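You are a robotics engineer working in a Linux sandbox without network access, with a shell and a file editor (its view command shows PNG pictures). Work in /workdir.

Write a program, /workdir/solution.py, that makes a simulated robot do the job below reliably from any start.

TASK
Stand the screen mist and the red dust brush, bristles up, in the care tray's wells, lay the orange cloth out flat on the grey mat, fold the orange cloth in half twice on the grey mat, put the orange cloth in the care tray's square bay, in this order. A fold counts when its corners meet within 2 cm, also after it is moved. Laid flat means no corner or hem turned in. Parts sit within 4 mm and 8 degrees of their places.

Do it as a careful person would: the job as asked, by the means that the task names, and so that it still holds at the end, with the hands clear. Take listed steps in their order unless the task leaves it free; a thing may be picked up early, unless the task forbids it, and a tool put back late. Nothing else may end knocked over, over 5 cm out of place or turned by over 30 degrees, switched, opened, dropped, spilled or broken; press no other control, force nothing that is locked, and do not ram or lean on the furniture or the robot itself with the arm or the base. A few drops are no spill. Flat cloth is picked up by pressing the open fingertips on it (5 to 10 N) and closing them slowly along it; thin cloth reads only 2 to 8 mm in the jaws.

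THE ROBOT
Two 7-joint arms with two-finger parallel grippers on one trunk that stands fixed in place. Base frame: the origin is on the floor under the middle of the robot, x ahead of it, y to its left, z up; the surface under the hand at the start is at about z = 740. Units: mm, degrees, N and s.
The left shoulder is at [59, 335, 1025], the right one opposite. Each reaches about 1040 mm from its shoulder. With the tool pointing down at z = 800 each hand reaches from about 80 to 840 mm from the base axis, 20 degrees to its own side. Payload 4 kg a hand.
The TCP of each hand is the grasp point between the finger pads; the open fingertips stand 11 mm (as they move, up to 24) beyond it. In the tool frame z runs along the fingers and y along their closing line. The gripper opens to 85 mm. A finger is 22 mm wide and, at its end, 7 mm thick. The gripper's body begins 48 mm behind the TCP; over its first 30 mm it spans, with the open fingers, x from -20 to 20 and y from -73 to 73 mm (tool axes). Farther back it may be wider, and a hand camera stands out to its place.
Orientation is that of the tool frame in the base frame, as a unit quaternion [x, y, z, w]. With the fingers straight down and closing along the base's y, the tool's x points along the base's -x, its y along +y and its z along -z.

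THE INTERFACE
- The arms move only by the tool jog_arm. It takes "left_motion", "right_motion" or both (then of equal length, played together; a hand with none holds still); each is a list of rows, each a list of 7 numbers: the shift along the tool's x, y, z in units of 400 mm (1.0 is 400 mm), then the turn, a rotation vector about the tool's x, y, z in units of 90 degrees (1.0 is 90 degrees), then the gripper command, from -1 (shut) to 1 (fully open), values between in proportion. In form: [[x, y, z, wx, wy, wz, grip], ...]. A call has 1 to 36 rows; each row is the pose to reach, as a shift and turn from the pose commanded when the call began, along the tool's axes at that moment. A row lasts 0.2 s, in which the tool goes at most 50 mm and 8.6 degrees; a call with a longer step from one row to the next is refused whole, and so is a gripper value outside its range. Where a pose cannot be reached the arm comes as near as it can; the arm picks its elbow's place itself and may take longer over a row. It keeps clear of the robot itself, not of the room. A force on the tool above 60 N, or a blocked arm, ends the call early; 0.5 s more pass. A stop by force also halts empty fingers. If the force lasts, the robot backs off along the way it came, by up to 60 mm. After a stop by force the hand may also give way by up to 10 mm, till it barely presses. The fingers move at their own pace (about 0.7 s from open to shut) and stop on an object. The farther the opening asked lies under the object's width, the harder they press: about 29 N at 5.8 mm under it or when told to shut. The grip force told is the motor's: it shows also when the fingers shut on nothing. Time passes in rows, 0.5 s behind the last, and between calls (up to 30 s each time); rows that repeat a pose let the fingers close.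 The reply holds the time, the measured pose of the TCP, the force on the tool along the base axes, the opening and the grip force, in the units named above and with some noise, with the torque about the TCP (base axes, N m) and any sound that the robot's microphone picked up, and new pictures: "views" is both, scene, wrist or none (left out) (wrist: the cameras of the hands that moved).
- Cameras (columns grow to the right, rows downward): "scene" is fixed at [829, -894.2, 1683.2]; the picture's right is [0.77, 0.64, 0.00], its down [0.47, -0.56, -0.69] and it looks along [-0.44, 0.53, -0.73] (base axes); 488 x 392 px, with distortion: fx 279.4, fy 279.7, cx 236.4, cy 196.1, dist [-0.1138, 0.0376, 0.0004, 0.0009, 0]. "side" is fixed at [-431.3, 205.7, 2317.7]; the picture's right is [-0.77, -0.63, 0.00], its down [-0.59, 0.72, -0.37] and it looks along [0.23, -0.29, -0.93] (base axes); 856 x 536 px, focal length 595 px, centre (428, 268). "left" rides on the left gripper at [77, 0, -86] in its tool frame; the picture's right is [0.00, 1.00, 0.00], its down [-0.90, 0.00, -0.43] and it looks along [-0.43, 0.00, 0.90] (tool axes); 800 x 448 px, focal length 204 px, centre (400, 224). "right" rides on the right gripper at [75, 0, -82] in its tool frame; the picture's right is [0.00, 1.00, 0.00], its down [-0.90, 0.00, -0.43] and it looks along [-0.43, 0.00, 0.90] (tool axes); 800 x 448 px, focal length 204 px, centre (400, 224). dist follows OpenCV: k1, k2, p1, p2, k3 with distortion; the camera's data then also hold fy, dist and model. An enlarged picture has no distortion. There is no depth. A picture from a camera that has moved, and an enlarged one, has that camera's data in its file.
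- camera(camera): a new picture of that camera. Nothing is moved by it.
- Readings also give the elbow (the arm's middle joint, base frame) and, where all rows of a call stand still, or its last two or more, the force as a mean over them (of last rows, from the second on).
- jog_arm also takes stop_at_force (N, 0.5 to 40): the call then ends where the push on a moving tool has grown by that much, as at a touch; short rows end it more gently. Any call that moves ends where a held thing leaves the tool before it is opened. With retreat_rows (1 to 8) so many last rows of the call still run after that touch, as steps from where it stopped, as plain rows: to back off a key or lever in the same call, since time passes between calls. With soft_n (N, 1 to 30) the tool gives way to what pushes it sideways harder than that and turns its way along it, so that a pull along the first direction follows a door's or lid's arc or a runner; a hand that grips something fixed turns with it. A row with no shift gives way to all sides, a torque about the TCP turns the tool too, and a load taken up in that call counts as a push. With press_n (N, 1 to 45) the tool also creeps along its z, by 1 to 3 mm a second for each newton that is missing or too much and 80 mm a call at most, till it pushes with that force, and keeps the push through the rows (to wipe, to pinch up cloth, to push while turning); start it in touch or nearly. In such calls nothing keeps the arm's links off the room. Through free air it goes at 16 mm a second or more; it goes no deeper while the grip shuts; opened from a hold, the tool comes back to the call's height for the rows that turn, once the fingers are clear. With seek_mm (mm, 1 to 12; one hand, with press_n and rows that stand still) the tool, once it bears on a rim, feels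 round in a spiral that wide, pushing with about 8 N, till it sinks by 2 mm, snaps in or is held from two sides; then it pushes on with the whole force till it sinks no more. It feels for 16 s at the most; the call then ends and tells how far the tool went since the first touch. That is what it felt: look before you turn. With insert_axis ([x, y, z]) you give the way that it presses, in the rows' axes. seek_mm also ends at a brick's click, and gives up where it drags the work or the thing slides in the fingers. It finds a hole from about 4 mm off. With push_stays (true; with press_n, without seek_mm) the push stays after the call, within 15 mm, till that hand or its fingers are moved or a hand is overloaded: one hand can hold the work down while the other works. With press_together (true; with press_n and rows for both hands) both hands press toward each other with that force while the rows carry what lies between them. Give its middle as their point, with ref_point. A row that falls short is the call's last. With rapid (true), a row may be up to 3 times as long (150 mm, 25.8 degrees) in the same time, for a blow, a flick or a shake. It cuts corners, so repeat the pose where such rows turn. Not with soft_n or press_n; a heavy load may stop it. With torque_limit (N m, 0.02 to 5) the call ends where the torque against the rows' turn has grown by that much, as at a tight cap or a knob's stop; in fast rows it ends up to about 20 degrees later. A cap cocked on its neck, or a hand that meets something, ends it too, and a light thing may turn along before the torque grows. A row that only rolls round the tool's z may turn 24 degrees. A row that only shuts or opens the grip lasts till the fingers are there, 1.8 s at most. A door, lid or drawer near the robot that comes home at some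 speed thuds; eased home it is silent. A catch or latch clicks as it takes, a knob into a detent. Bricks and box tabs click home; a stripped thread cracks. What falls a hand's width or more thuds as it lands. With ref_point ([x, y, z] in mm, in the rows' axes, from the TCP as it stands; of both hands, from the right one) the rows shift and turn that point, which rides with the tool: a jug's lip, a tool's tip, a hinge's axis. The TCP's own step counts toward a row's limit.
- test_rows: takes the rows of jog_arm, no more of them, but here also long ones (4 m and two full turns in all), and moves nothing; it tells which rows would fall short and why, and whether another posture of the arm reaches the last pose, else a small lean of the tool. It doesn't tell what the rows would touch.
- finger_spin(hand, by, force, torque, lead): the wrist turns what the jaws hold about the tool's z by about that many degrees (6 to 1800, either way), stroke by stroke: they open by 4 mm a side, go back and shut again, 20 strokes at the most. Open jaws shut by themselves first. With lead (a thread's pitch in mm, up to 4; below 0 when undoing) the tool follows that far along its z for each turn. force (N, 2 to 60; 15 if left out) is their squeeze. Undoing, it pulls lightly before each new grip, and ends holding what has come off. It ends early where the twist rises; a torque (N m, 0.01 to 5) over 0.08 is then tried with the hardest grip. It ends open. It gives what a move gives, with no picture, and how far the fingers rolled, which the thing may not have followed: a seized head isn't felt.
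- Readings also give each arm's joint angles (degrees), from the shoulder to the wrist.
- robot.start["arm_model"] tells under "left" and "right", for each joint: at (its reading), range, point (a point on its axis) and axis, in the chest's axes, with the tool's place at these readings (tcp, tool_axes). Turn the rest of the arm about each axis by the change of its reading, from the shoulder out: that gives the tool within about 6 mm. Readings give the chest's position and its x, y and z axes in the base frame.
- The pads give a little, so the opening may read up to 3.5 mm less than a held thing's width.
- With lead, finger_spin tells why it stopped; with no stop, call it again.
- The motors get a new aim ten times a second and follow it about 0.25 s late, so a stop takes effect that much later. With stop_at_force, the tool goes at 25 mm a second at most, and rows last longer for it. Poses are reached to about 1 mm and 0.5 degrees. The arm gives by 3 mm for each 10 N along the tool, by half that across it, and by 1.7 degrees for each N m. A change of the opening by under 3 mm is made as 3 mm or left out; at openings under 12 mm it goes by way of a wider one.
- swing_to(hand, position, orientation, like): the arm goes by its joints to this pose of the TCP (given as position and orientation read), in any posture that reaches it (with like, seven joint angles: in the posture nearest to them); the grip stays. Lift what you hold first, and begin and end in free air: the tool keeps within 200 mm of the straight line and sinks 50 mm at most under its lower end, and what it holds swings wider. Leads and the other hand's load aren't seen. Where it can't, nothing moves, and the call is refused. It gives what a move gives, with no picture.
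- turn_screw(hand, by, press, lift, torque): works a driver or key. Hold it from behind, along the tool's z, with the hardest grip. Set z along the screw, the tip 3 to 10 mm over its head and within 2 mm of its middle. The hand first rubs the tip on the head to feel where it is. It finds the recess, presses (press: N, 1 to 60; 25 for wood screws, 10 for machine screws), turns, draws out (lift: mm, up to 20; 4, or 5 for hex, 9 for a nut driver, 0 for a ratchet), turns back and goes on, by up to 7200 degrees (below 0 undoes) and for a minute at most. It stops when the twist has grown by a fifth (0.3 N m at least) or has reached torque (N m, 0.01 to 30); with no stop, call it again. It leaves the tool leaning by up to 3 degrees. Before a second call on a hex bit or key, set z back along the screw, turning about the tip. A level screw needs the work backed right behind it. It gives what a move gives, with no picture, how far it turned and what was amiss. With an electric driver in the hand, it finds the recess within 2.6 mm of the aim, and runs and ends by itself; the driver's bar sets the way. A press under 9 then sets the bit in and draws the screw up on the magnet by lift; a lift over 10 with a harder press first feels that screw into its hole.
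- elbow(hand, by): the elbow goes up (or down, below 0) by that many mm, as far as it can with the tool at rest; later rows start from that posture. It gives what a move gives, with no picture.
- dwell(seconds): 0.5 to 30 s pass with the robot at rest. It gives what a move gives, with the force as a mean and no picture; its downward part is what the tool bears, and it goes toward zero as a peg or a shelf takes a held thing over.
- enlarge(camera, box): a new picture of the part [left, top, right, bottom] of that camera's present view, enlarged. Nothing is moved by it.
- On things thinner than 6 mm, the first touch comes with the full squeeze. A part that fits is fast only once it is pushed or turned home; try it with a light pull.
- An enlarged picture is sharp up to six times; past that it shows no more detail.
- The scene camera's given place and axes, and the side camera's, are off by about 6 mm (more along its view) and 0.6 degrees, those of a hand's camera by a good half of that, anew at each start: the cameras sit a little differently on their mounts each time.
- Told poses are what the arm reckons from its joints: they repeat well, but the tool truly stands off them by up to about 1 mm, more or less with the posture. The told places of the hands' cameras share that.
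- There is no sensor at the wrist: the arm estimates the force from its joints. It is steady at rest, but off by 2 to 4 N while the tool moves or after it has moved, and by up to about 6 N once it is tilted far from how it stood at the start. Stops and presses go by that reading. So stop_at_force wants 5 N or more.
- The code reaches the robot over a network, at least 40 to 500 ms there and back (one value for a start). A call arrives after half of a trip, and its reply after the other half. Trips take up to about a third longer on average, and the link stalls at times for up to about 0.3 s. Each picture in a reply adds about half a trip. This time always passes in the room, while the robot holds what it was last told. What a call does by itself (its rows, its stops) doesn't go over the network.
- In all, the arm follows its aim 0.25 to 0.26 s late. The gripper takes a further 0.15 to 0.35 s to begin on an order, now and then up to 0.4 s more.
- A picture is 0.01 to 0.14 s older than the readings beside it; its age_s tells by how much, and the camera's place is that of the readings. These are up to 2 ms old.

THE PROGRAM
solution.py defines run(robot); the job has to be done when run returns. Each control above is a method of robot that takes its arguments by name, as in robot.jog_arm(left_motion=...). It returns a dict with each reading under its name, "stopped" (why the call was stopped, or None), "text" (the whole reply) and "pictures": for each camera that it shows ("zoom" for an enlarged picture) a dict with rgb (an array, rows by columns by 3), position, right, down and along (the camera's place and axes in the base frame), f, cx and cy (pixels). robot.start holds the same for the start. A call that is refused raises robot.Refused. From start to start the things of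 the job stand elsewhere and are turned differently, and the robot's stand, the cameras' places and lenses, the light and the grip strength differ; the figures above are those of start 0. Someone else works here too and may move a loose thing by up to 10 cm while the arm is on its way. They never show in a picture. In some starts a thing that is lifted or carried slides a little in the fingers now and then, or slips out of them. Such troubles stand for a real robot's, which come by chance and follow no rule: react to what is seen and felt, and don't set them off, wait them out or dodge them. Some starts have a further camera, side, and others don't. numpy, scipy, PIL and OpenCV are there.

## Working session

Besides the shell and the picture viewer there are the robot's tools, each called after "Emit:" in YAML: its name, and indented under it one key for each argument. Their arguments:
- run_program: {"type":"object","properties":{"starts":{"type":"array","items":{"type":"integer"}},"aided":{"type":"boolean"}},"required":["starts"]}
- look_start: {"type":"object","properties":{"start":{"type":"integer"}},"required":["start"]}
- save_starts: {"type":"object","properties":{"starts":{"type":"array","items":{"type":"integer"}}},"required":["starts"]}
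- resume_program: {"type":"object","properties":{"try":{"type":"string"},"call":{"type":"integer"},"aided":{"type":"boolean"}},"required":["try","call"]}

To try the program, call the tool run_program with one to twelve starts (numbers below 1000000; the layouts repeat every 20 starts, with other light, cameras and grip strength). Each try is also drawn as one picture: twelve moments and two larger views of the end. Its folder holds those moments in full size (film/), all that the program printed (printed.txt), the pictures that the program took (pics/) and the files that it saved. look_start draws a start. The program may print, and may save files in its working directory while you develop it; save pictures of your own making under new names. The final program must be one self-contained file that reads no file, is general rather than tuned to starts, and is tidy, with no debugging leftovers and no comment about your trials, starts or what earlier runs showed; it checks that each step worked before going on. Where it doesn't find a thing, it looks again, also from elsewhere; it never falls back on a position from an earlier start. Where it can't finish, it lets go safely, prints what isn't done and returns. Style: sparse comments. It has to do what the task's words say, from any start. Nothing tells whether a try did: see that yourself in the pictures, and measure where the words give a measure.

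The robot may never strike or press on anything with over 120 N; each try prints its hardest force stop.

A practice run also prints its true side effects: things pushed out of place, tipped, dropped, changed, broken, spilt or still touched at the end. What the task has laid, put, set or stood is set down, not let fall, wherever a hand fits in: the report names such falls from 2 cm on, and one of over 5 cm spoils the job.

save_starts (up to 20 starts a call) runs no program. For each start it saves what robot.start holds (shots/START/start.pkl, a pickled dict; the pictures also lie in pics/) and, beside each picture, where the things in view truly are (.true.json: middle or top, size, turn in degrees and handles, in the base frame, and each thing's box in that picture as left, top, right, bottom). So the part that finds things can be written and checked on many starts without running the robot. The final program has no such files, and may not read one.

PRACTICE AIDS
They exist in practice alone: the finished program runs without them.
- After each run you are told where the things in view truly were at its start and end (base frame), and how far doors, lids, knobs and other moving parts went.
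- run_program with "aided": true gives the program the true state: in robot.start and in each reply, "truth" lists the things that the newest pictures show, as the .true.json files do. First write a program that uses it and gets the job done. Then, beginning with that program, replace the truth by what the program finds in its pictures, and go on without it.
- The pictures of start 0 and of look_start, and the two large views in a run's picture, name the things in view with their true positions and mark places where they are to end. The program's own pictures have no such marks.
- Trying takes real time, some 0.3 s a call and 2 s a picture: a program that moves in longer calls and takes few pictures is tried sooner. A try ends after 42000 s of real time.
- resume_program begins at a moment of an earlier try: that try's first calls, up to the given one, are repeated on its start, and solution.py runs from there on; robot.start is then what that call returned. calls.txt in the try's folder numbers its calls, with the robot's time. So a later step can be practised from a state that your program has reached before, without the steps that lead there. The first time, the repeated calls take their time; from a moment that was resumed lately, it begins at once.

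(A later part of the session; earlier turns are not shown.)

```bash
cd /workdir && cat src/items.py
```

```text
class Grasp:
    """The fingertips reach depth beyond the spot, and are open by spare more than the girth that they are to hold."""

    def __init__(self, spot, tilt, depth, girth, spare, cost, stands=False):
        self.tilt, self.girth, self.opening, self.cost, self.stands = tilt, girth, girth + spare, cost, stands
        self.p = spot + turn_of(tilt).apply([0, 0, depth - tip_length(girth)])
        self.room = 0.0

    def hand(self):
        """Points on the fingers, their links, the gripper's body and its camera."""
        half, end = self.opening / 2, tip_length(self.opening)
        blocks = (((-11, -4, 4, 11), np.arange(self.girth / 2 + 2, half + 8), (end, end - 10, end - 20)),
                  ((-11, 11), (half, half + 12, half + 22), (end - 40,)), ((-20, 20), (0, 35, 70), (-48,)),
                  ((60, 95), (0, 25), (-75, -100)))
        points = np.vstack([list(itertools.product(*block)) for block in blocks])
        return self.p + turn_of(self.tilt).apply(np.vstack([points, points * vec(1, -1, 1)]))


class Placer(Eyes):
    """Stands the round things in their wells, with the left hand."""

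    foot_in_hand = girth = None

    def overview(self, turn):
        """A picture of the bench to the mat's left; each turn has another viewpoint."""
        u, v, height = ((-60, 310, 240), (-10, 200, 290), (-110, 400, 290), (20, 330, 330), (-60, 20, 300))[turn % 5]
        p = at(self.mat.world(u, v), self.z + height)
        self.rise(["left"], 150)
        self.go("left", p, self.reachable("left", p, self.mat.angle, 15), 85, hold=1)
        return self.picture("left")

    def see_tray(self):
        for turn in range(4):
            pic = self.overview(turn)
            tray = find_tray(pic, self.mat.world(20, 290), self.z)
            if tray:
                self.tray = tray
                return pic
        raise GiveUp("the care tray was not found")

    def floor(self, xy):
        return self.z + FLOOR * (self.tray.outside(xy) < 0)

    def close_up(self, item, xy, tilt, opening, aside=0.0):
        """A picture from just over the place, a little to the camera's side of it."""
        p = at(xy[:2] + toward(tilt[0]) * 25 + toward(tilt[0] + 90) * aside, self.z + 130)
        self.go("left", p, self.lean_to_reach("left", p, tilt, spare=5), opening, hold=1)
        return self.picture("left", Pose(at(xy, self.z)).box(item.height, item.radius + 45))

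    def any_pose(self, item, xy):
        """The pose of a thing that doesn't stand upright, from two sides."""
        pics = [self.close_up(item, xy, (0, 12), 85, aside) for aside in (-55, 55)]
        axes = [at(way, 0) for way in circle(8)]
        seeds = [item.fit(pics, Pose(at(xy, self.floor(xy) + item.radius) - axis * item.grip * 0.7, axis)) for axis in axes]
        seeds = sorted(seeds, key=lambda pose: -pose.match)[:3] + [Pose(at(xy, self.floor(xy) + 10))]
        return max((item.fit(pics, pose, 5) for pose in seeds), key=lambda pose: pose.match)

    def locate(self, item, pic):
        for turn in range(1, 6):
            spots = item.spots(pic, self.z)
            poses = [item.fit([pic], Pose(at(xy, self.floor(xy)))) for xy in spots]
            best = max(poses, key=lambda pose: pose.match, default=None)
            if best and best.match > 0.5 and self.tray.outside(best.foot) > 0:
                return best
            for xy in spots[:2]:
                pose = self.any_pose(item, xy)
                if pose.match > 0.5:
                    return pose if pose.lean > 6 else Pose(pose.foot)
            pic = self.overview(turn)
        raise GiveUp(f"the {item.name} was not found")

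    def place_pitch(self, item):
        tilt = self.level_tilt("left", [self.tray.world(item.well.place + vec(15, 0))], 0, 90)
        if tilt is None:
            raise GiveUp("the wells are out of reach")
        return max(tilt[1], 8.0)

    def room(self, points, others):
        """How far the points stay from the bench, the tray, its wells and the other things."""
        height, inside = points[:, 2] - self.z, self.tray.outside(points)
        wall = np.minimum(np.abs(inside + 1.5), np.maximum(np.abs(self.tray.local(points)[:, 0] - DIVIDER), inside)) - 1.5
        posts = [(self.tray.world(it.well.place), it.well.outer, it.well.height) for it in (MIST, BRUSH)]
        posts += [(xy, other.radius, other.height + FLOOR) for other, xy in others]
        gaps = [np.maximum(np.linalg.norm(points[:, :2] - xy, axis=1) - radius, height - top) for xy, radius, top in posts]
        return min(np.min(gaps), np.maximum(wall, height - RIM).min(), 4 * (height - FLOOR * (inside < 0)).min())

    def best_grasp(self, grasps, others, ample):
        for grasp in grasps:
            grasp.room = self.room(grasp.hand(), others)
            if self.arms["left"].slack(grasp.p + UP * 45, grasp.tilt) < 3:
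                grasp.room -= 99
        return max(grasps, key=lambda grasp: min(grasp.room, ample) - grasp.cost)

    def upright_grasp(self, item, pose, others):
        spot, pitch = pose.foot + UP * item.grip, self.place_pitch(item)
        return self.best_grasp([Grasp(spot, vec(yaw, pitch, 0), 10, 2 * item.radius, 18, abs(yaw) / 30)
                                for yaw in (0, 15, -15, 28, -28, 60, -60, 90, -90)], others, 14)

    def fallen_grasp(self, item, pose, others):
        """Best a grasp that lets the hand stand the thing up; else any that has room, to lay it on the mat first."""
        yaw, girth = wrap(heading(pose.axis)), 2 * item.radius
        pitch = max(self.place_pitch(item), pose.lean - 25) - pose.lean
        grasps = [Grasp(pose.foot + pose.axis * item.grip, vec(yaw, pitch, 0), 6, girth, 12, -2, stands=True)]
        for pitch, depth in itertools.product((0, 15, -15, 30, -30), (7, 4)):
            cost = abs(pitch) / 30 + (depth < 5) / 2
            for back, turn, roll in itertools.product((0, 10, 20), (0, 180), (0, 14, -14, 28, -28)):
                grasps.append(Grasp(pose.foot + pose.axis * (item.grip - back), vec(wrap(yaw + turn), pitch, roll),
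                                    depth, girth, 6, cost + abs(roll) / 14))
            for aside, turn in itertools.product((0, 6, -6), (90, -90)) if item.height < 70 else ():
                spot = pose.foot + pose.axis * item.height / 2 + at(toward(yaw + 90), 0) * aside
                grasps.append(Grasp(spot, vec(wrap(yaw + turn), pitch, (pose.lean - 90) * np.sign(turn)), depth, item.height, 8, cost + 1.5))
        return self.best_grasp([grasp for grasp in grasps if abs(grasp.tilt[0]) < 125], others, 4)

    def roll_aside(self, item, pose):
        """Rolls a lying thing toward the tray's middle under the shut fingertips."""
        top = pose.foot + pose.axis * item.grip * 0.8 + UP * item.radius
        way = toward(heading(pose.axis) + 90)
        inward = self.tray.world((BAY if self.tray.local(top)[0] < DIVIDER else item.well.place[0]), 0) - top[:2]
        tilt = self.reachable("left", top + UP * 24, wrap(heading(pose.axis), 180))
        self.run({"left": [(top + UP * up - to_tip(tilt), tilt, 0) for up in (70, 8)]}, hold=2)
        self.run({"left": [(None,)] * 6 + [(self.pos("left") + at(way, 0) * 18 * np.sign(way @ inward),)]}, step=4, press_n=4)

    def pick(self, item, pose, others):
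        """Takes the thing and notes where its foot is in the tool's axes; tells the grasp, None if it failed."""
        grasp = (self.fallen_grasp if pose.lean else self.upright_grasp)(item, pose, others)
        for _ in range(0 if pose.lean else 3):
            seen = item.fit([self.close_up(item, pose.foot, grasp.tilt, grasp.opening)], pose)
            moved, pose = norm(seen.foot - pose.foot), seen
            if pose.match < 0.5:
                return None
            grasp = self.upright_grasp(item, pose, others)
            if moved < 10:
                break
        before = grasp.p - turn_of(grasp.tilt).apply([0, 0, 25 * bool(pose.lean)])
        self.go("left", at(before, max(grasp.p[2] + 50, self.z + item.height + 32)), grasp.tilt, grasp.opening)
        if (pose.lean and grasp.room < 0.5) or not self.run({"left": [(before, grasp.tilt), (grasp.p,)]}, step=5, stop_at_force=9):
            return None
        if not pose.lean:
            seen = item.fit([self.picture("left", pose.box(item.height, item.radius + 15))], pose)
            if seen.match < 0.35 or norm(seen.foot - pose.foot) > 6:
                return None
        self.girth = grasp.girth
        self.go("left", w=grasp.girth - 8, hold=3)
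        if not self.has():
            self.go("left", w=grasp.opening + 4, hold=2)
            return None
        self.foot_in_hand = self.rot("left").inv().apply(pose.foot - self.pos("left")) * vec(1, 0, 1)
        return grasp

    def has(self):
        return abs(self.width("left") - self.girth + 1) < 5.5

    def bring(self, foot, tilt, **kw):
        """Moves the foot of the held thing."""
        self.go("left", foot - turn_of(tilt).apply(self.foot_in_hand), tilt, **kw)
        if not self.has():
            raise Slipped

    def lower(self, foot, tilt):
        """Lets the held thing down until it bears; tells by how much it stays over the place."""
        self.bring(foot - UP * 7, tilt, step=2.5, stop_at_force=7)
        return self.above(foot)

    def foot(self):
        return self.pos("left") + self.rot("left").apply(self.foot_in_hand)

    def above(self, foot):
        return (self.foot() - foot)[2]

    def release(self, item):
        self.go("left", w=self.girth + 16, hold=2)
        self.go("left", self.pos("left") + UP * (item.height - item.grip + 30), step=20)

    def set_on_mat(self, item, ahead, height, tilt):
        """Sets the held thing on the mat with its foot at that height, to take it anew from there."""
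        foot = at(self.mat.world(np.clip(ahead - self.mat.middle[0], -160, 80), 100), self.z + height)
        self.bring(at(foot, self.foot()[2]), self.tilt("left"), step=30)
        self.bring(foot + UP * 40, tilt, step=30)
        self.bring(foot + UP * 14, tilt, step=15)
        self.lower(foot, tilt)
        self.release(item)

    def insert(self, item, tilt, height):
        """Carries the thing low over the tray, finds its well and lets it down in it; tells where that is, else None."""
        well, near = item.well, self.tray.world(item.well.place)
        self.bring(at(near - toward(tilt[0]) * 55, self.z + height), tilt, step=30, hold=1)
        middle = well.find(self.picture("left", Pose(at(near, self.z + well.height)).box(0, 48)), near, self.z)
        if middle is None:
            return None
        seat = at(middle, self.z + FLOOR)
        self.bring(at(middle, self.z + RIM + 14), tilt, step=25)
        self.bring(at(middle, self.z + well.height + 8), tilt, step=8, hold=1)
        short = self.lower(seat, tilt)
        if short > 4:
            self.go("left", hold=2, press_n=12, seek_mm=6, insert_axis=self.rot("left").inv().apply(-UP).tolist())
            if self.above(seat) > 8.5:
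                self.bring(at(middle, self.z + RIM + 18), tilt, step=15)
                return None
        self.release(item)
        return middle

    def seated(self, item, near):
        """Whether the thing stands on the floor of its well."""
        pic = self.close_up(item, near, (0, 10), 85)
        pose = item.fit([pic], Pose(at(near, self.z + FLOOR)), sunk=item.well.height - FLOOR)
        return pose.match > 0.5 and norm(pose.foot[:2] - near) < 4

    def deliver(self, item, pose, grasp, others):
        """Takes the held thing to its well, or to the mat if the grasp won't do for that; tells where the well is."""
        well = self.tray.world(item.well.place)
        lane = Frame((pose.foot[:2] + well) / 2, heading(well - pose.foot[:2]), (norm(well - pose.foot[:2]) / 2, 0))
        height = 44 + item.radius * np.sin(np.radians(pose.lean))
        if any(lane.outside(xy) < 42 for _, xy in others):
            height = 70
        self.bring(at(self.foot(), self.z + height), grasp.tilt, step=15)
        yaw, pitch, roll = grasp.tilt
        if pose.lean and not grasp.stands:
            yaw = np.clip(yaw - wrap(heading(pose.axis)), -100, 100)
            self.set_on_mat(item, 470, item.radius * np.sin(np.radians(pose.lean)), vec(yaw, pitch, roll))
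        elif pose.lean > 20 or abs(yaw) > 35:
            self.set_on_mat(item, 600, 0, vec(0 if pose.lean else yaw, pitch + pose.lean, 0))
        else:
            tilt = vec(np.clip(0.3 * yaw, -8, 8), pitch + pose.lean, 0)
            middle = self.insert(item, tilt, height)
            if middle is None:
                self.set_on_mat(item, 600, 0, tilt)
            return middle
        return None

    def stand_in_well(self, item, other):
        """Tells where the well is that the thing then stands in."""
        for _ in range(12):
            pic = self.see_tray()
            pose = self.locate(item, pic)
            if norm(pose.foot[:2] - self.tray.world(item.well.place)) < 7 and not pose.lean and pose.foot[2] < self.z + FLOOR + 5:
                return pose.foot[:2]
            others = [(other, other.fit([pic], Pose(at(xy, self.floor(xy)))).foot[:2]) for xy in other.spots(pic, self.z)[:1]]
            grasp = self.pick(item, pose, others)
            if grasp is None:
                if pose.lean > 60 and self.tray.outside(pose.foot) < 25:
                    self.roll_aside(item, pose)
                continue
            try:
                middle = self.deliver(item, pose, grasp, others)
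                if middle is not None and self.seated(item, middle):
                    return middle
            except Slipped:
                self.go("left", w=self.girth + 16, hold=2)
        raise GiveUp(f"the {item.name} is not in its well")
```

```bash
cd /workdir && ls && wc -l src/*.py && cat build.sh && cat src/const.py src/main.py
```

```text
__pycache__
build.sh
feat.py
kv.py
lb.py
lib.py
mkresume.py
mock.py
mont.py
pics
runs
seq.py
shots
show.sh
solution.py
src
start0
story.py
summ.py
tmp
tv.py
   198 src/base.py
    78 src/bench.py
    84 src/blog.py
   393 src/cloth.py
    22 src/const.py
    50 src/dev.py
    22 src/exp1.py
    16 src/exp10.py
     9 src/exp11.py
     6 src/exp12.py
    44 src/exp13.py
    18 src/exp14.py
    26 src/exp15.py
    23 src/exp16.py
    29 src/exp17.py
    26 src/exp18.py
    23 src/exp19.py
    12 src/exp2.py
    20 src/exp20.py
     9 src/exp21.py
    12 src/exp22.py
    26 src/exp23.py
    33 src/exp24.py
    33 src/exp25.py
    39 src/exp26.py
    44 src/exp27.py
    42 src/exp28.py
     9 src/exp29.py
    19 src/exp3.py
    20 src/exp30.py
    37 src/exp31.py
     7 src/exp32.py
     6 src/exp33.py
    10 src/exp34.py
    27 src/exp35.py
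    28 src/exp36.py
    27 src/exp37.py
    30 src/exp38.py
    28 src/exp39.py
    17 src/exp4.py
    28 src/exp40.py
    24 src/exp41.py
     5 src/exp42.py
     7 src/exp43.py
    32 src/exp5.py
    58 src/exp6.py
    65 src/exp7.py
    74 src/exp8.py
    89 src/exp9.py
   219 src/fold.py
     6 src/guard.py
   251 src/items.py
    36 src/main.py
    17 src/resume.py
    98 src/rig.py
   104 src/shape.py
     9 src/t.py
   153 src/tray.py
   135 src/vis.py
    71 src/xlib.py
  3083 total
#!/bin/bash
cd /workdir/src; L=""; for f in base const vis shape bench rig tray items cloth fold main; do [ -f $f.py ] && L="$L $f.py"; done
cat $L $(for a in "$@"; do echo $a.py; done) > ../solution.py; python3 -m py_compile ../solution.py; date


BENCH_Z = 740.0
MAT_HALF = vec(190, 200)
TRAY_HALF = vec(131, 100)
RIM, FLOOR, DIVIDER, BAY = 30.0, 4.0, 68.0, -31.0
BAY_HALF = vec(95, 95)
CLOTH = 298.0
SPANS = (51.0, 66.0, 80.0)
SHORT = 266.0
# The folded cloth's way into the bay: place in the bay's frame, height, yaw and pitch.
TOW = ((-108, -290, 20, 12, 0), (-75, -195, 32, -15, 0), (-52, -108, 52, -28, 4), (-27, -65, 56, -35, 8), (-1, -21, 52, -40, 12),
       (22, 17, 40, -43, 12))
ROUNDS, ATTEMPTS = 24, 5


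class GiveUp(Exception):
    pass


class Slipped(Exception):
    pass


class Job(Folder):

    def __init__(self, robot):
        super().__init__(robot)
        self.wells = {}

    def stand_items(self):
        """Stands each thing in its well, unless it is seen there."""
        for item, other in ((MIST, BRUSH), (BRUSH, MIST)):
            if item not in self.wells or not self.seated(item, self.wells[item]):
                self.wells[item] = self.stand_in_well(item, other)

    def work(self):
        self.survey()
        self.go("right", *self.rest_pose("right"))
        self.stand_items()
        self.fold_and_stow()
        self.stand_items()

    def clear_hands(self):
        """Sets down what the hands still hold and takes them up and away."""
        if self.grips:
            self.recover()
        self.rise(HANDS, 200)
        self.run({h: [(*self.rest_pose(h), 85)] for h in HANDS})


def run(robot):
    job = Job(robot)
    try:
        job.work()
    except GiveUp as trouble:
        print("Not done:", trouble)
    job.clear_hands()
```

```bash
cd /workdir && cat src/fold.py
```

```text
def to_heel(tilt, opening):
    """From the TCP to the fingertips' edge on the side of the camera."""
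    return turn_of(tilt).apply([11, 0, tip_length(opening)])


UPRIGHT={'left':-14,'right':-7}
class Folder(Cloth):
    """Folds the cloth by lifting it along its middle line, and puts it away."""

    def ridge_pose(self, h, xy, z, tilt, way, roll=0.0, opening=None):
        """The fingertips over xy and clear of z; for more reach the hand rolls about the ridge that it holds."""
        for extra in sorted(range(-45, 46, 3), key=abs):
            leaned = rolled(tilt, way, roll + extra)
            x, y, fingers = turn_of(leaned).as_matrix().T
            p = at(xy, z + 11 * abs(x[2]) + ((opening or 0) / 2 + 7) * abs(y[2])) - fingers * tip_length(opening or 0)
            if 12 < self.arms[h].slack(p, leaned) < self.arms[h].length - 262:
                return p, leaned, opening
        p = at(xy, z + 8) - turn_of(tilt).apply([0, 0, tip_length(opening or 0)])
        return p, self.lean_to_reach(h, p, tilt), opening

    def lay_down(self, ends, tilts, way, course, floor, low, roll=0.0):
        """Trails the cloth along the course (way to go, height, share of the roll), then slips the fingers off it."""
        def pose(h, back, height, share, opening=None):
            return self.ridge_pose(h, ends[h] - way * back, floor + height, tilts[h], way, roll * share, opening)

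        self.carry({h: [pose(h, *course[0])] for h in ends}, step=25, hold=1)
        self.carry({h: [pose(h, *point) for point in course[1:] + [(0, low, 1)]] for h in ends}, step=20)
        wide = 40 if roll or len(ends) == 1 else 50
        paths = {h: [pose(h, -w / 2, low, 1, w) for w in range(10, wide + 1, 10)]
                 + [pose(h, -wide / 2 - on, low + up, 1, wide) for on, up in ((0, 0), (15, 20), (25, 55))] for h in ends}
        if not self.run(paths, step=12):
            self.run({h: [(self.pos(h) + UP * 5, None, wide)] for h in ends}, hold=3)
            self.rise(ends)
        self.grips = {}

    def lay_ridge(self, middle, way, hang, drag, low, roll):
        """Lifts the ridge that the hands hold, and lays it down along way with its middle at that place."""
        tips = {h: (self.pos(h) + self.rot(h).apply([0, 0, tip_length(0)]))[:2] for h in HANDS}
        ridge = tips["left"] - tips["right"]
        half = normal(way) * np.sign(normal(way) @ ridge) * norm(ridge) / 2
        tilts = {h: k.tilt + vec(wrap(heading(half) - heading(ridge)), 0, 0) for h, k in self.grips.items()}
        self.carry({h: [self.ridge_pose(h, tips[h], self.z + hang + 5, self.grips[h].tilt, way)] for h in HANDS}, step=20)
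        course = [(hang + 35 + drag, hang + 28, 0), (hang + 25 + drag, hang + 3, 0), (hang - 20 + 0.7 * drag, hang - 32, 0),
                  (50 + 0.6 * drag, 48, 0.6), (20, 13 + low, 1)]
        self.lay_down({h: middle + half * SIDE[h] for h in HANDS}, tilts, way, course, self.z, low, roll)

    def fold_once(self, square, span):
        """Lifts the cloth by the middles of its far and near hems and lays it down to the left."""
        pinches = {}
        for h in HANDS:
            place = square.world(SIDE[h] * (square.half[0] - 13), 0)
            tilt = self.level_tilt(h, [place], square.angle, 150)
            if tilt is None:
                return False
            pinches[h] = Pinch(place + to_tip(tilt)[:2] - turn_of(tilt).apply([0, 0, tip_length(0)])[:2], square.axes[1], span, tilt=tilt)
        self.run({h: [(at(k.start, self.z + 170), self.lean_to_reach(h, at(k.start, self.z + 170), k.tilt))] for h, k in pinches.items()})
        if not self.pinch(pinches):
            return False
        self.lay_ridge(self.mat.world(self.centre(), 60), self.mat.axes[1], square.half[1] - span / 2, 45, 7, 0)
        return True

    def hem(self, h, edge, inward):
        """Where the cloth begins near that edge, from close by."""
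        pic = self.picture(h, lift_to(Frame(edge, 0, (50, 30)).corners(), self.z))
        mask, steps = orange(pic["rgb"]) * 1.0, np.arange(-25, 25, 0.5)
        lines = [sample(pic, mask, lift_to(edge + normal(inward) * u + steps[:, None] * inward, self.z + 1)) > 0.5
                 for u in (-36, -10, 0, 10, 36)]
        found = [steps[np.argmax(line)] for line in lines if line.any()]
        return edge + inward * (np.median(found) if found else 0.0)

    def bare_lower_layer(self, strip, span, depth):
        """The flat fingertips draw the upper layer back from the open edge, then rock onto the lower one."""
        across, edge = strip.axes[1], strip.world(0, -strip.half[1])
        flat, rocked = vec(strip.angle - 90, 2, 0), vec(strip.angle - 90, -22, 0)
        self.go("right", at(edge - across * 8, self.z + 20) - to_heel(flat, span), flat, hold=1)
        edge = self.hem("right", edge, across)
        self.go("right", at(edge - across * 7, self.z + 4) - to_heel(flat, span), step=12)
        self.run({"right": [(None,)] * 5 + [(self.pos("right") + at(across, 0) * (7 + depth),)]}, step=3, press_n=6, hold=1)
        self.go("right", self.pos("right") + to_heel(flat, span) - to_heel(rocked, span), rocked, turn=4, hold=1, press_n=8)
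        return Pinch(edge + across * depth, strip.axes[0], span, tilt=rocked)

    def lean_on_crease(self, strip, span):
        """Sets the fingertips beside the crease, so that their slanted faces bear on it."""
        across, crease, tilt = strip.axes[1], strip.world(0, strip.half[1]), vec(strip.angle + 90, -14, 0)
        self.run({"left": [(at(crease + across * out, self.z + up) - to_heel(tilt, span),) for out, up in ((20, 80), (0, 20))]}, hold=1)
        start = self.hem("left", crease, -across) - across * 3
        self.go("left", at(start, self.z + 4) - to_heel(tilt, span), step=12)
        return Pinch(start, strip.axes[0], span, tilt=tilt)

    def right_up(self, pinches, press):
        """Gathers most of the pleats while the hands come upright on their heels, so that the pads reach over both layers."""
        paths = {}
        for h, k in pinches.items():
            heel, rocked = self.pos(h) + to_heel(k.tilt, k.span), k.tilt
            k.tilt = vec(rocked[0], UPRIGHT[h], 0)
            tilts = [rocked + (k.tilt - rocked) * share for share in (0, 0, 0, 0.3, 0.65, 1)]
            paths[h] = [(heel - to_heel(tilt, k.span), tilt, w) for tilt, w in zip(tilts, np.linspace(k.span, 12, 7)[1:])]
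        self.run(paths, press_n=press)

    def fold_again(self, strip, span, depth):
        """Lifts the doubled cloth across its middle and lays it down toward the robot."""
        across = strip.axes[1]
        self.run({"left": [(at(strip.world(0, strip.half[1] + 150), self.z + 200), vec(strip.angle + 90, -14, 0), span)],
                  "right": [(at(strip.world(0, -strip.half[1] - 20), self.z + 120), vec(strip.angle - 90, 2, 0), span)]})
        pinches = {"right": self.bare_lower_layer(strip, span, depth), "left": self.lean_on_crease(strip, span)}
        self.run({h: [(None,)] for h in HANDS}, hold=4, press_n=7)
        self.right_up(pinches, 7)
        if not self.gather(pinches, 7):
            return False
        self.stretch(norm(self.tip("left") - self.tip("right")) + 16)
        self.carry({h: [(self.pos(h) + UP * 35 - at(across, 0) * SIDE[h],)] for h in HANDS}, step=15)
        if self.left_behind("right", Frame(pinches["right"].start + across * 30, strip.angle, (4, 6))) > 0.5:
            self.unpinch(HANDS)
            return False
        self.lay_ridge(self.mat.world(-145, -90), -self.mat.axes[0], strip.half[0] - span / 2 + 3, 85, 11, 20)
        return True

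    def left_behind(self, h, patch):
        """The share of this patch of the mat that cloth still covers."""
        points = patch.world(np.mgrid[-1:1:7j, -1:1:7j].reshape(2, -1).T * patch.half)
        pic = self.picture(h)
        return np.nanmean(sample(pic, orange(pic["rgb"]) * 1.0, lift_to(points, self.z + 1)))

    def scoop(self, corner, out, span):
        """The outer finger slides on the mat and turns the corner up against the inner one."""
        tilt = vec(heading(out) - 90, 0, 0)
        self.run({"left": [(at(corner, self.z + 130), tilt, span), (at(corner, self.z + 70),)], "right": [self.rest_pose("right")]})
        pic = self.picture("left", lift_to(Frame(corner, 0, (60, 60)).corners(), self.z))
        sight = Sight.of([pic], Chart(corner, vec(50, 50), self.z + 3))
        pinch = Pinch.at_hem((sight.tip_toward(out) if sight else corner) + out * 7.5, -out, span)
        pinch.tilt = rolled(tilt, out, 4)
        if not self.touch_down({"left": pinch.start}, {"left": pinch.tilt}, {"left": span}, 50):
            return False
        self.go("left", hold=4, press_n=9)
        return self.gather({"left": pinch}, tidy=False)

    def stow(self, packet, bay, span):
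        """Takes the folded cloth by its closed corner and draws it low over the tray's rim into the bay."""
        out = unit(packet.axes[1] - packet.axes[0])
        if not self.scoop(packet.world(-packet.half[0], packet.half[1]), out, span):
            return False
        self.carry({"left": [self.ridge_pose("left", bay.world(u, v), self.z + height, vec(bay.angle + yaw, pitch, 0), out)
                             for u, v, height, yaw, pitch in TOW]}, step=20)
        way = unit(bay.axes[0] + bay.axes[1])
        self.lay_down({"left": bay.world(39, 43)}, {"left": vec(bay.angle - 45, 12, 0)}, way, [(12, 22, 0)], self.z + FLOOR, 7)
        return True

    def folded(self, length, width, slack):
        """The rectangle that the cloth covers, if it has that size and full corners."""
        frame, gap = self.look().box(self.mat.angle)
        off = 2 * frame.half - (length, width)
        return frame if off.max() < slack and off.min() > -22 and gap < 19 and abs(frame.angle - self.mat.angle) < 20 else None

    def fold_twice(self, attempt):
        """Lays the cloth flat and folds it twice; tells whether the hands got through with that."""
        if not self.fold_once(self.spread(), (46, 60)[attempt % 2]):
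            return False
        for depth in (5.5, 9):
            strip = self.folded(CLOTH, CLOTH / 2, 9)
            if not strip:
                return False
            if self.fold_again(strip, 46, depth):
                return True
        return False

    def look_into(self, bay):
        p = at(bay.world(-30, 0), self.z + 260)
        self.go("left", p, self.reachable("left", p, bay.angle, 20), 85, hold=1)
        pic = self.picture("left", lift_to(bay.corners(80), self.z))
        return Sight.of([pic], Chart(bay.middle, vec(190, 190), self.z + FLOOR + 5))

    def in_bay(self, bay):
        """Whether the cloth lies in the bay, still folded."""
        sight = self.look_into(bay)
        return bool(sight) and sight.box(bay.angle)[0].half.max() < CLOTH / 4 + 4.5 and bay.outside(sight.line).max() < 6

    def fetch(self, bay):
        """Takes cloth that lies in the bay out of it and trails it back onto the mat."""
        places = bay.world(np.array([(0, 0), (0, -30), (-40, 0), (0, 30), (-40, -30), (25, 0), (-40, 30)]))
        for span in SPANS:
            sight = self.look_into(bay)
            covered = [p for p in places if sight and sight.covers(Frame(p, bay.angle, (5, span / 2)).corners()).all()]
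            if not covered:
                return
            if self.pinch({"left": Pinch(covered[0], bay.axes[1], span, tilt=self.level_tilt("left", covered[:1], bay.angle))}):
                lane = np.clip(600 - self.mat.middle[0], -100, -20)
                course = ((130, 300), (90, 200), (-70, 40), (-110, 14))
                self.carry({"left": [self.lifted("left", 300)] + [self.tip_pose("left", lane, v, z, 0) for v, z in course]}, step=30)
                self.let_go(["left"])
                return

    def put_away(self):
        """Tells whether the folded cloth got into the bay as it should."""
        self.see_tray()
        bay = Frame(self.tray.world(BAY, 0), self.mat.angle + wrap(self.tray.angle - self.mat.angle, 90), BAY_HALF)
        for span in (42, 54, 42):
            packet = self.folded(CLOTH / 2, CLOTH / 2, 11)
            if not packet:
                break
            try:
                if not self.stow(packet, bay, span):
                    continue
            except Slipped:
                self.let_go(["left"])
            if self.in_bay(bay):
                return True
            self.fetch(bay)
        return False

    def fold_and_stow(self):
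        for attempt in range(ATTEMPTS):
            try:
                if self.fold_twice(attempt) and self.put_away():
                    return
            except Slipped:
                self.recover()
        raise GiveUp("the orange cloth is not folded in the bay")
```

```bash
cd /workdir && diff tmp/src_before_083/fold.py src/fold.py | head -150; cat src/exp22.py
```

```text
8c8
< ROLL=[25]; SHIFT=[0]; BITE=[2.3]
---
> UPRIGHT={'left':-14,'right':-7}
79,80c79,80
<         self.go("right", at(edge - across * 8, self.z + 4) - to_heel(flat, span), step=12)
<         self.run({"right": [(None,)] * 5 + [(self.pos("right") + at(across, 0) * (8 + depth),)]}, step=3, press_n=6, hold=1)
---
>         self.go("right", at(edge - across * 7, self.z + 4) - to_heel(flat, span), step=12)
>         self.run({"right": [(None,)] * 5 + [(self.pos("right") + at(across, 0) * (7 + depth),)]}, step=3, press_n=6, hold=1)
92,100c92,100
<     def bite_deeper(self, ridge):
<         """The right hand, which holds just the lower layer, moves in along the ridge and takes both."""
<         pinch = self.grips["right"]
<         heel, tilt = pinch.start + ridge * 10, pinch.tilt * vec(1, 0.4, 1)
<         self.go("right", at(pinch.start, self.z + 4) - to_heel(pinch.tilt, 0), step=10)
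<         self.go("right", at(pinch.start, self.z + 2) - to_heel(pinch.tilt, 26), w=26, hold=2)
<         self.go("right", at(heel, self.z + 3.5) - to_heel(tilt, 26), tilt, step=4, turn=4)
<         self.go("right", hold=3, press_n=5)
<         return self.gather({"right": Pinch(heel, pinch.out, 26, tilt=tilt)}, 5, tidy=False)
---
>     def right_up(self, pinches, press):
>         """Gathers most of the pleats while the hands come upright on their heels, so that the pads reach over both layers."""
>         paths = {}
>         for h, k in pinches.items():
>             heel, rocked = self.pos(h) + to_heel(k.tilt, k.span), k.tilt
>             k.tilt = vec(rocked[0], UPRIGHT[h], 0)
>             tilts = [rocked + (k.tilt - rocked) * share for share in (0, 0, 0, 0.3, 0.65, 1)]
>             paths[h] = [(heel - to_heel(tilt, k.span), tilt, w) for tilt, w in zip(tilts, np.linspace(k.span, 12, 7)[1:])]
>         self.run(paths, press_n=press)
105d104
<         strip = Frame(strip.world(SHIFT[0], 0), strip.angle, strip.half)
109a109
>         self.right_up(pinches, 7)
112,114d111
<         if self.width("right") < BITE[0] and not self.bite_deeper(across):
<             self.unpinch(["left"])
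<             return False
120c117
<         self.lay_ridge(self.mat.world(-145, -90), -self.mat.axes[0], strip.half[0] - span / 2 + 3, 85, 11, ROLL[0])
---
>         self.lay_ridge(self.mat.world(-145, -90), -self.mat.axes[0], strip.half[0] - span / 2 + 3, 85, 11, 20)
128a126,138
>     def scoop(self, corner, out, span):
>         """The outer finger slides on the mat and turns the corner up against the inner one."""
>         tilt = vec(heading(out) - 90, 0, 0)
>         self.run({"left": [(at(corner, self.z + 130), tilt, span), (at(corner, self.z + 70),)], "right": [self.rest_pose("right")]})
>         pic = self.picture("left", lift_to(Frame(corner, 0, (60, 60)).corners(), self.z))
>         sight = Sight.of([pic], Chart(corner, vec(50, 50), self.z + 3))
>         pinch = Pinch.at_hem((sight.tip_toward(out) if sight else corner) + out * 7.5, -out, span)
>         pinch.tilt = rolled(tilt, out, 4)
>         if not self.touch_down({"left": pinch.start}, {"left": pinch.tilt}, {"left": span}, 50):
>             return False
>         self.go("left", hold=4, press_n=9)
>         return self.gather({"left": pinch}, tidy=False)
> 
130c140
<         """Scoops the folded cloth up by its closed corner and draws it low over the tray's rim into the bay."""
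---
>         """Takes the folded cloth by its closed corner and draws it low over the tray's rim into the bay."""
132,135c142
<         pinch = Pinch.at_hem(packet.world(-packet.half[0], packet.half[1]) + out * 3, -out, span)
<         pinch.tilt = vec(packet.angle + 45, 0, 0)
<         self.go("right", *self.rest_pose("right"))
<         if not self.pinch({"left": pinch}):
---
>         if not self.scoop(packet.world(-packet.half[0], packet.half[1]), out, span):
137,138c144,145
<         for u, v, height, yaw, pitch in TOW:
<             self.carry({"left": [self.ridge_pose("left", bay.world(u, v), self.z + height, vec(bay.angle + yaw, pitch, 0), out)]}, step=20)
---
>         self.carry({"left": [self.ridge_pose("left", bay.world(u, v), self.z + height, vec(bay.angle + yaw, pitch, 0), out)
>                              for u, v, height, yaw, pitch in TOW]}, step=20)
140c147
<         self.lay_down({"left": bay.world(46, 52)}, {"left": vec(bay.angle - 45, 15, 0)}, way, [(12, 22, 0)], self.z + FLOOR, 9)
---
>         self.lay_down({"left": bay.world(39, 43)}, {"left": vec(bay.angle - 45, 12, 0)}, way, [(12, 22, 0)], self.z + FLOOR, 7)
170c177
<         return bool(sight) and sight.box(bay.angle)[0].half.max() < CLOTH / 4 + 7 and bay.outside(sight.line).max() < 4
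---
>         return bool(sight) and sight.box(bay.angle)[0].half.max() < CLOTH / 4 + 4.5 and bay.outside(sight.line).max() < 6
191c198
<         for span in (52, 66, 52):
---
>         for span in (42, 54, 42):

_siw=Placer.stand_in_well
def _siw2(self,item,others):
    WHAT[0]=item.name; r=_siw(self,item,others); log(item.name.split()[-1].upper(),'DONE'); WHAT[0]='orange cloth'; return r
Placer.stand_in_well=_siw2
_show(Job,'work',lambda g,r:'ALL DONE %d'%g.now['time_s'])
CAP[0]=620
_run22=run
def run(robot):
    if start_index(robot)%2: UPRIGHT['left']=-5
    log('VAR',list(UPRIGHT.values()))
    _run22(robot)
```

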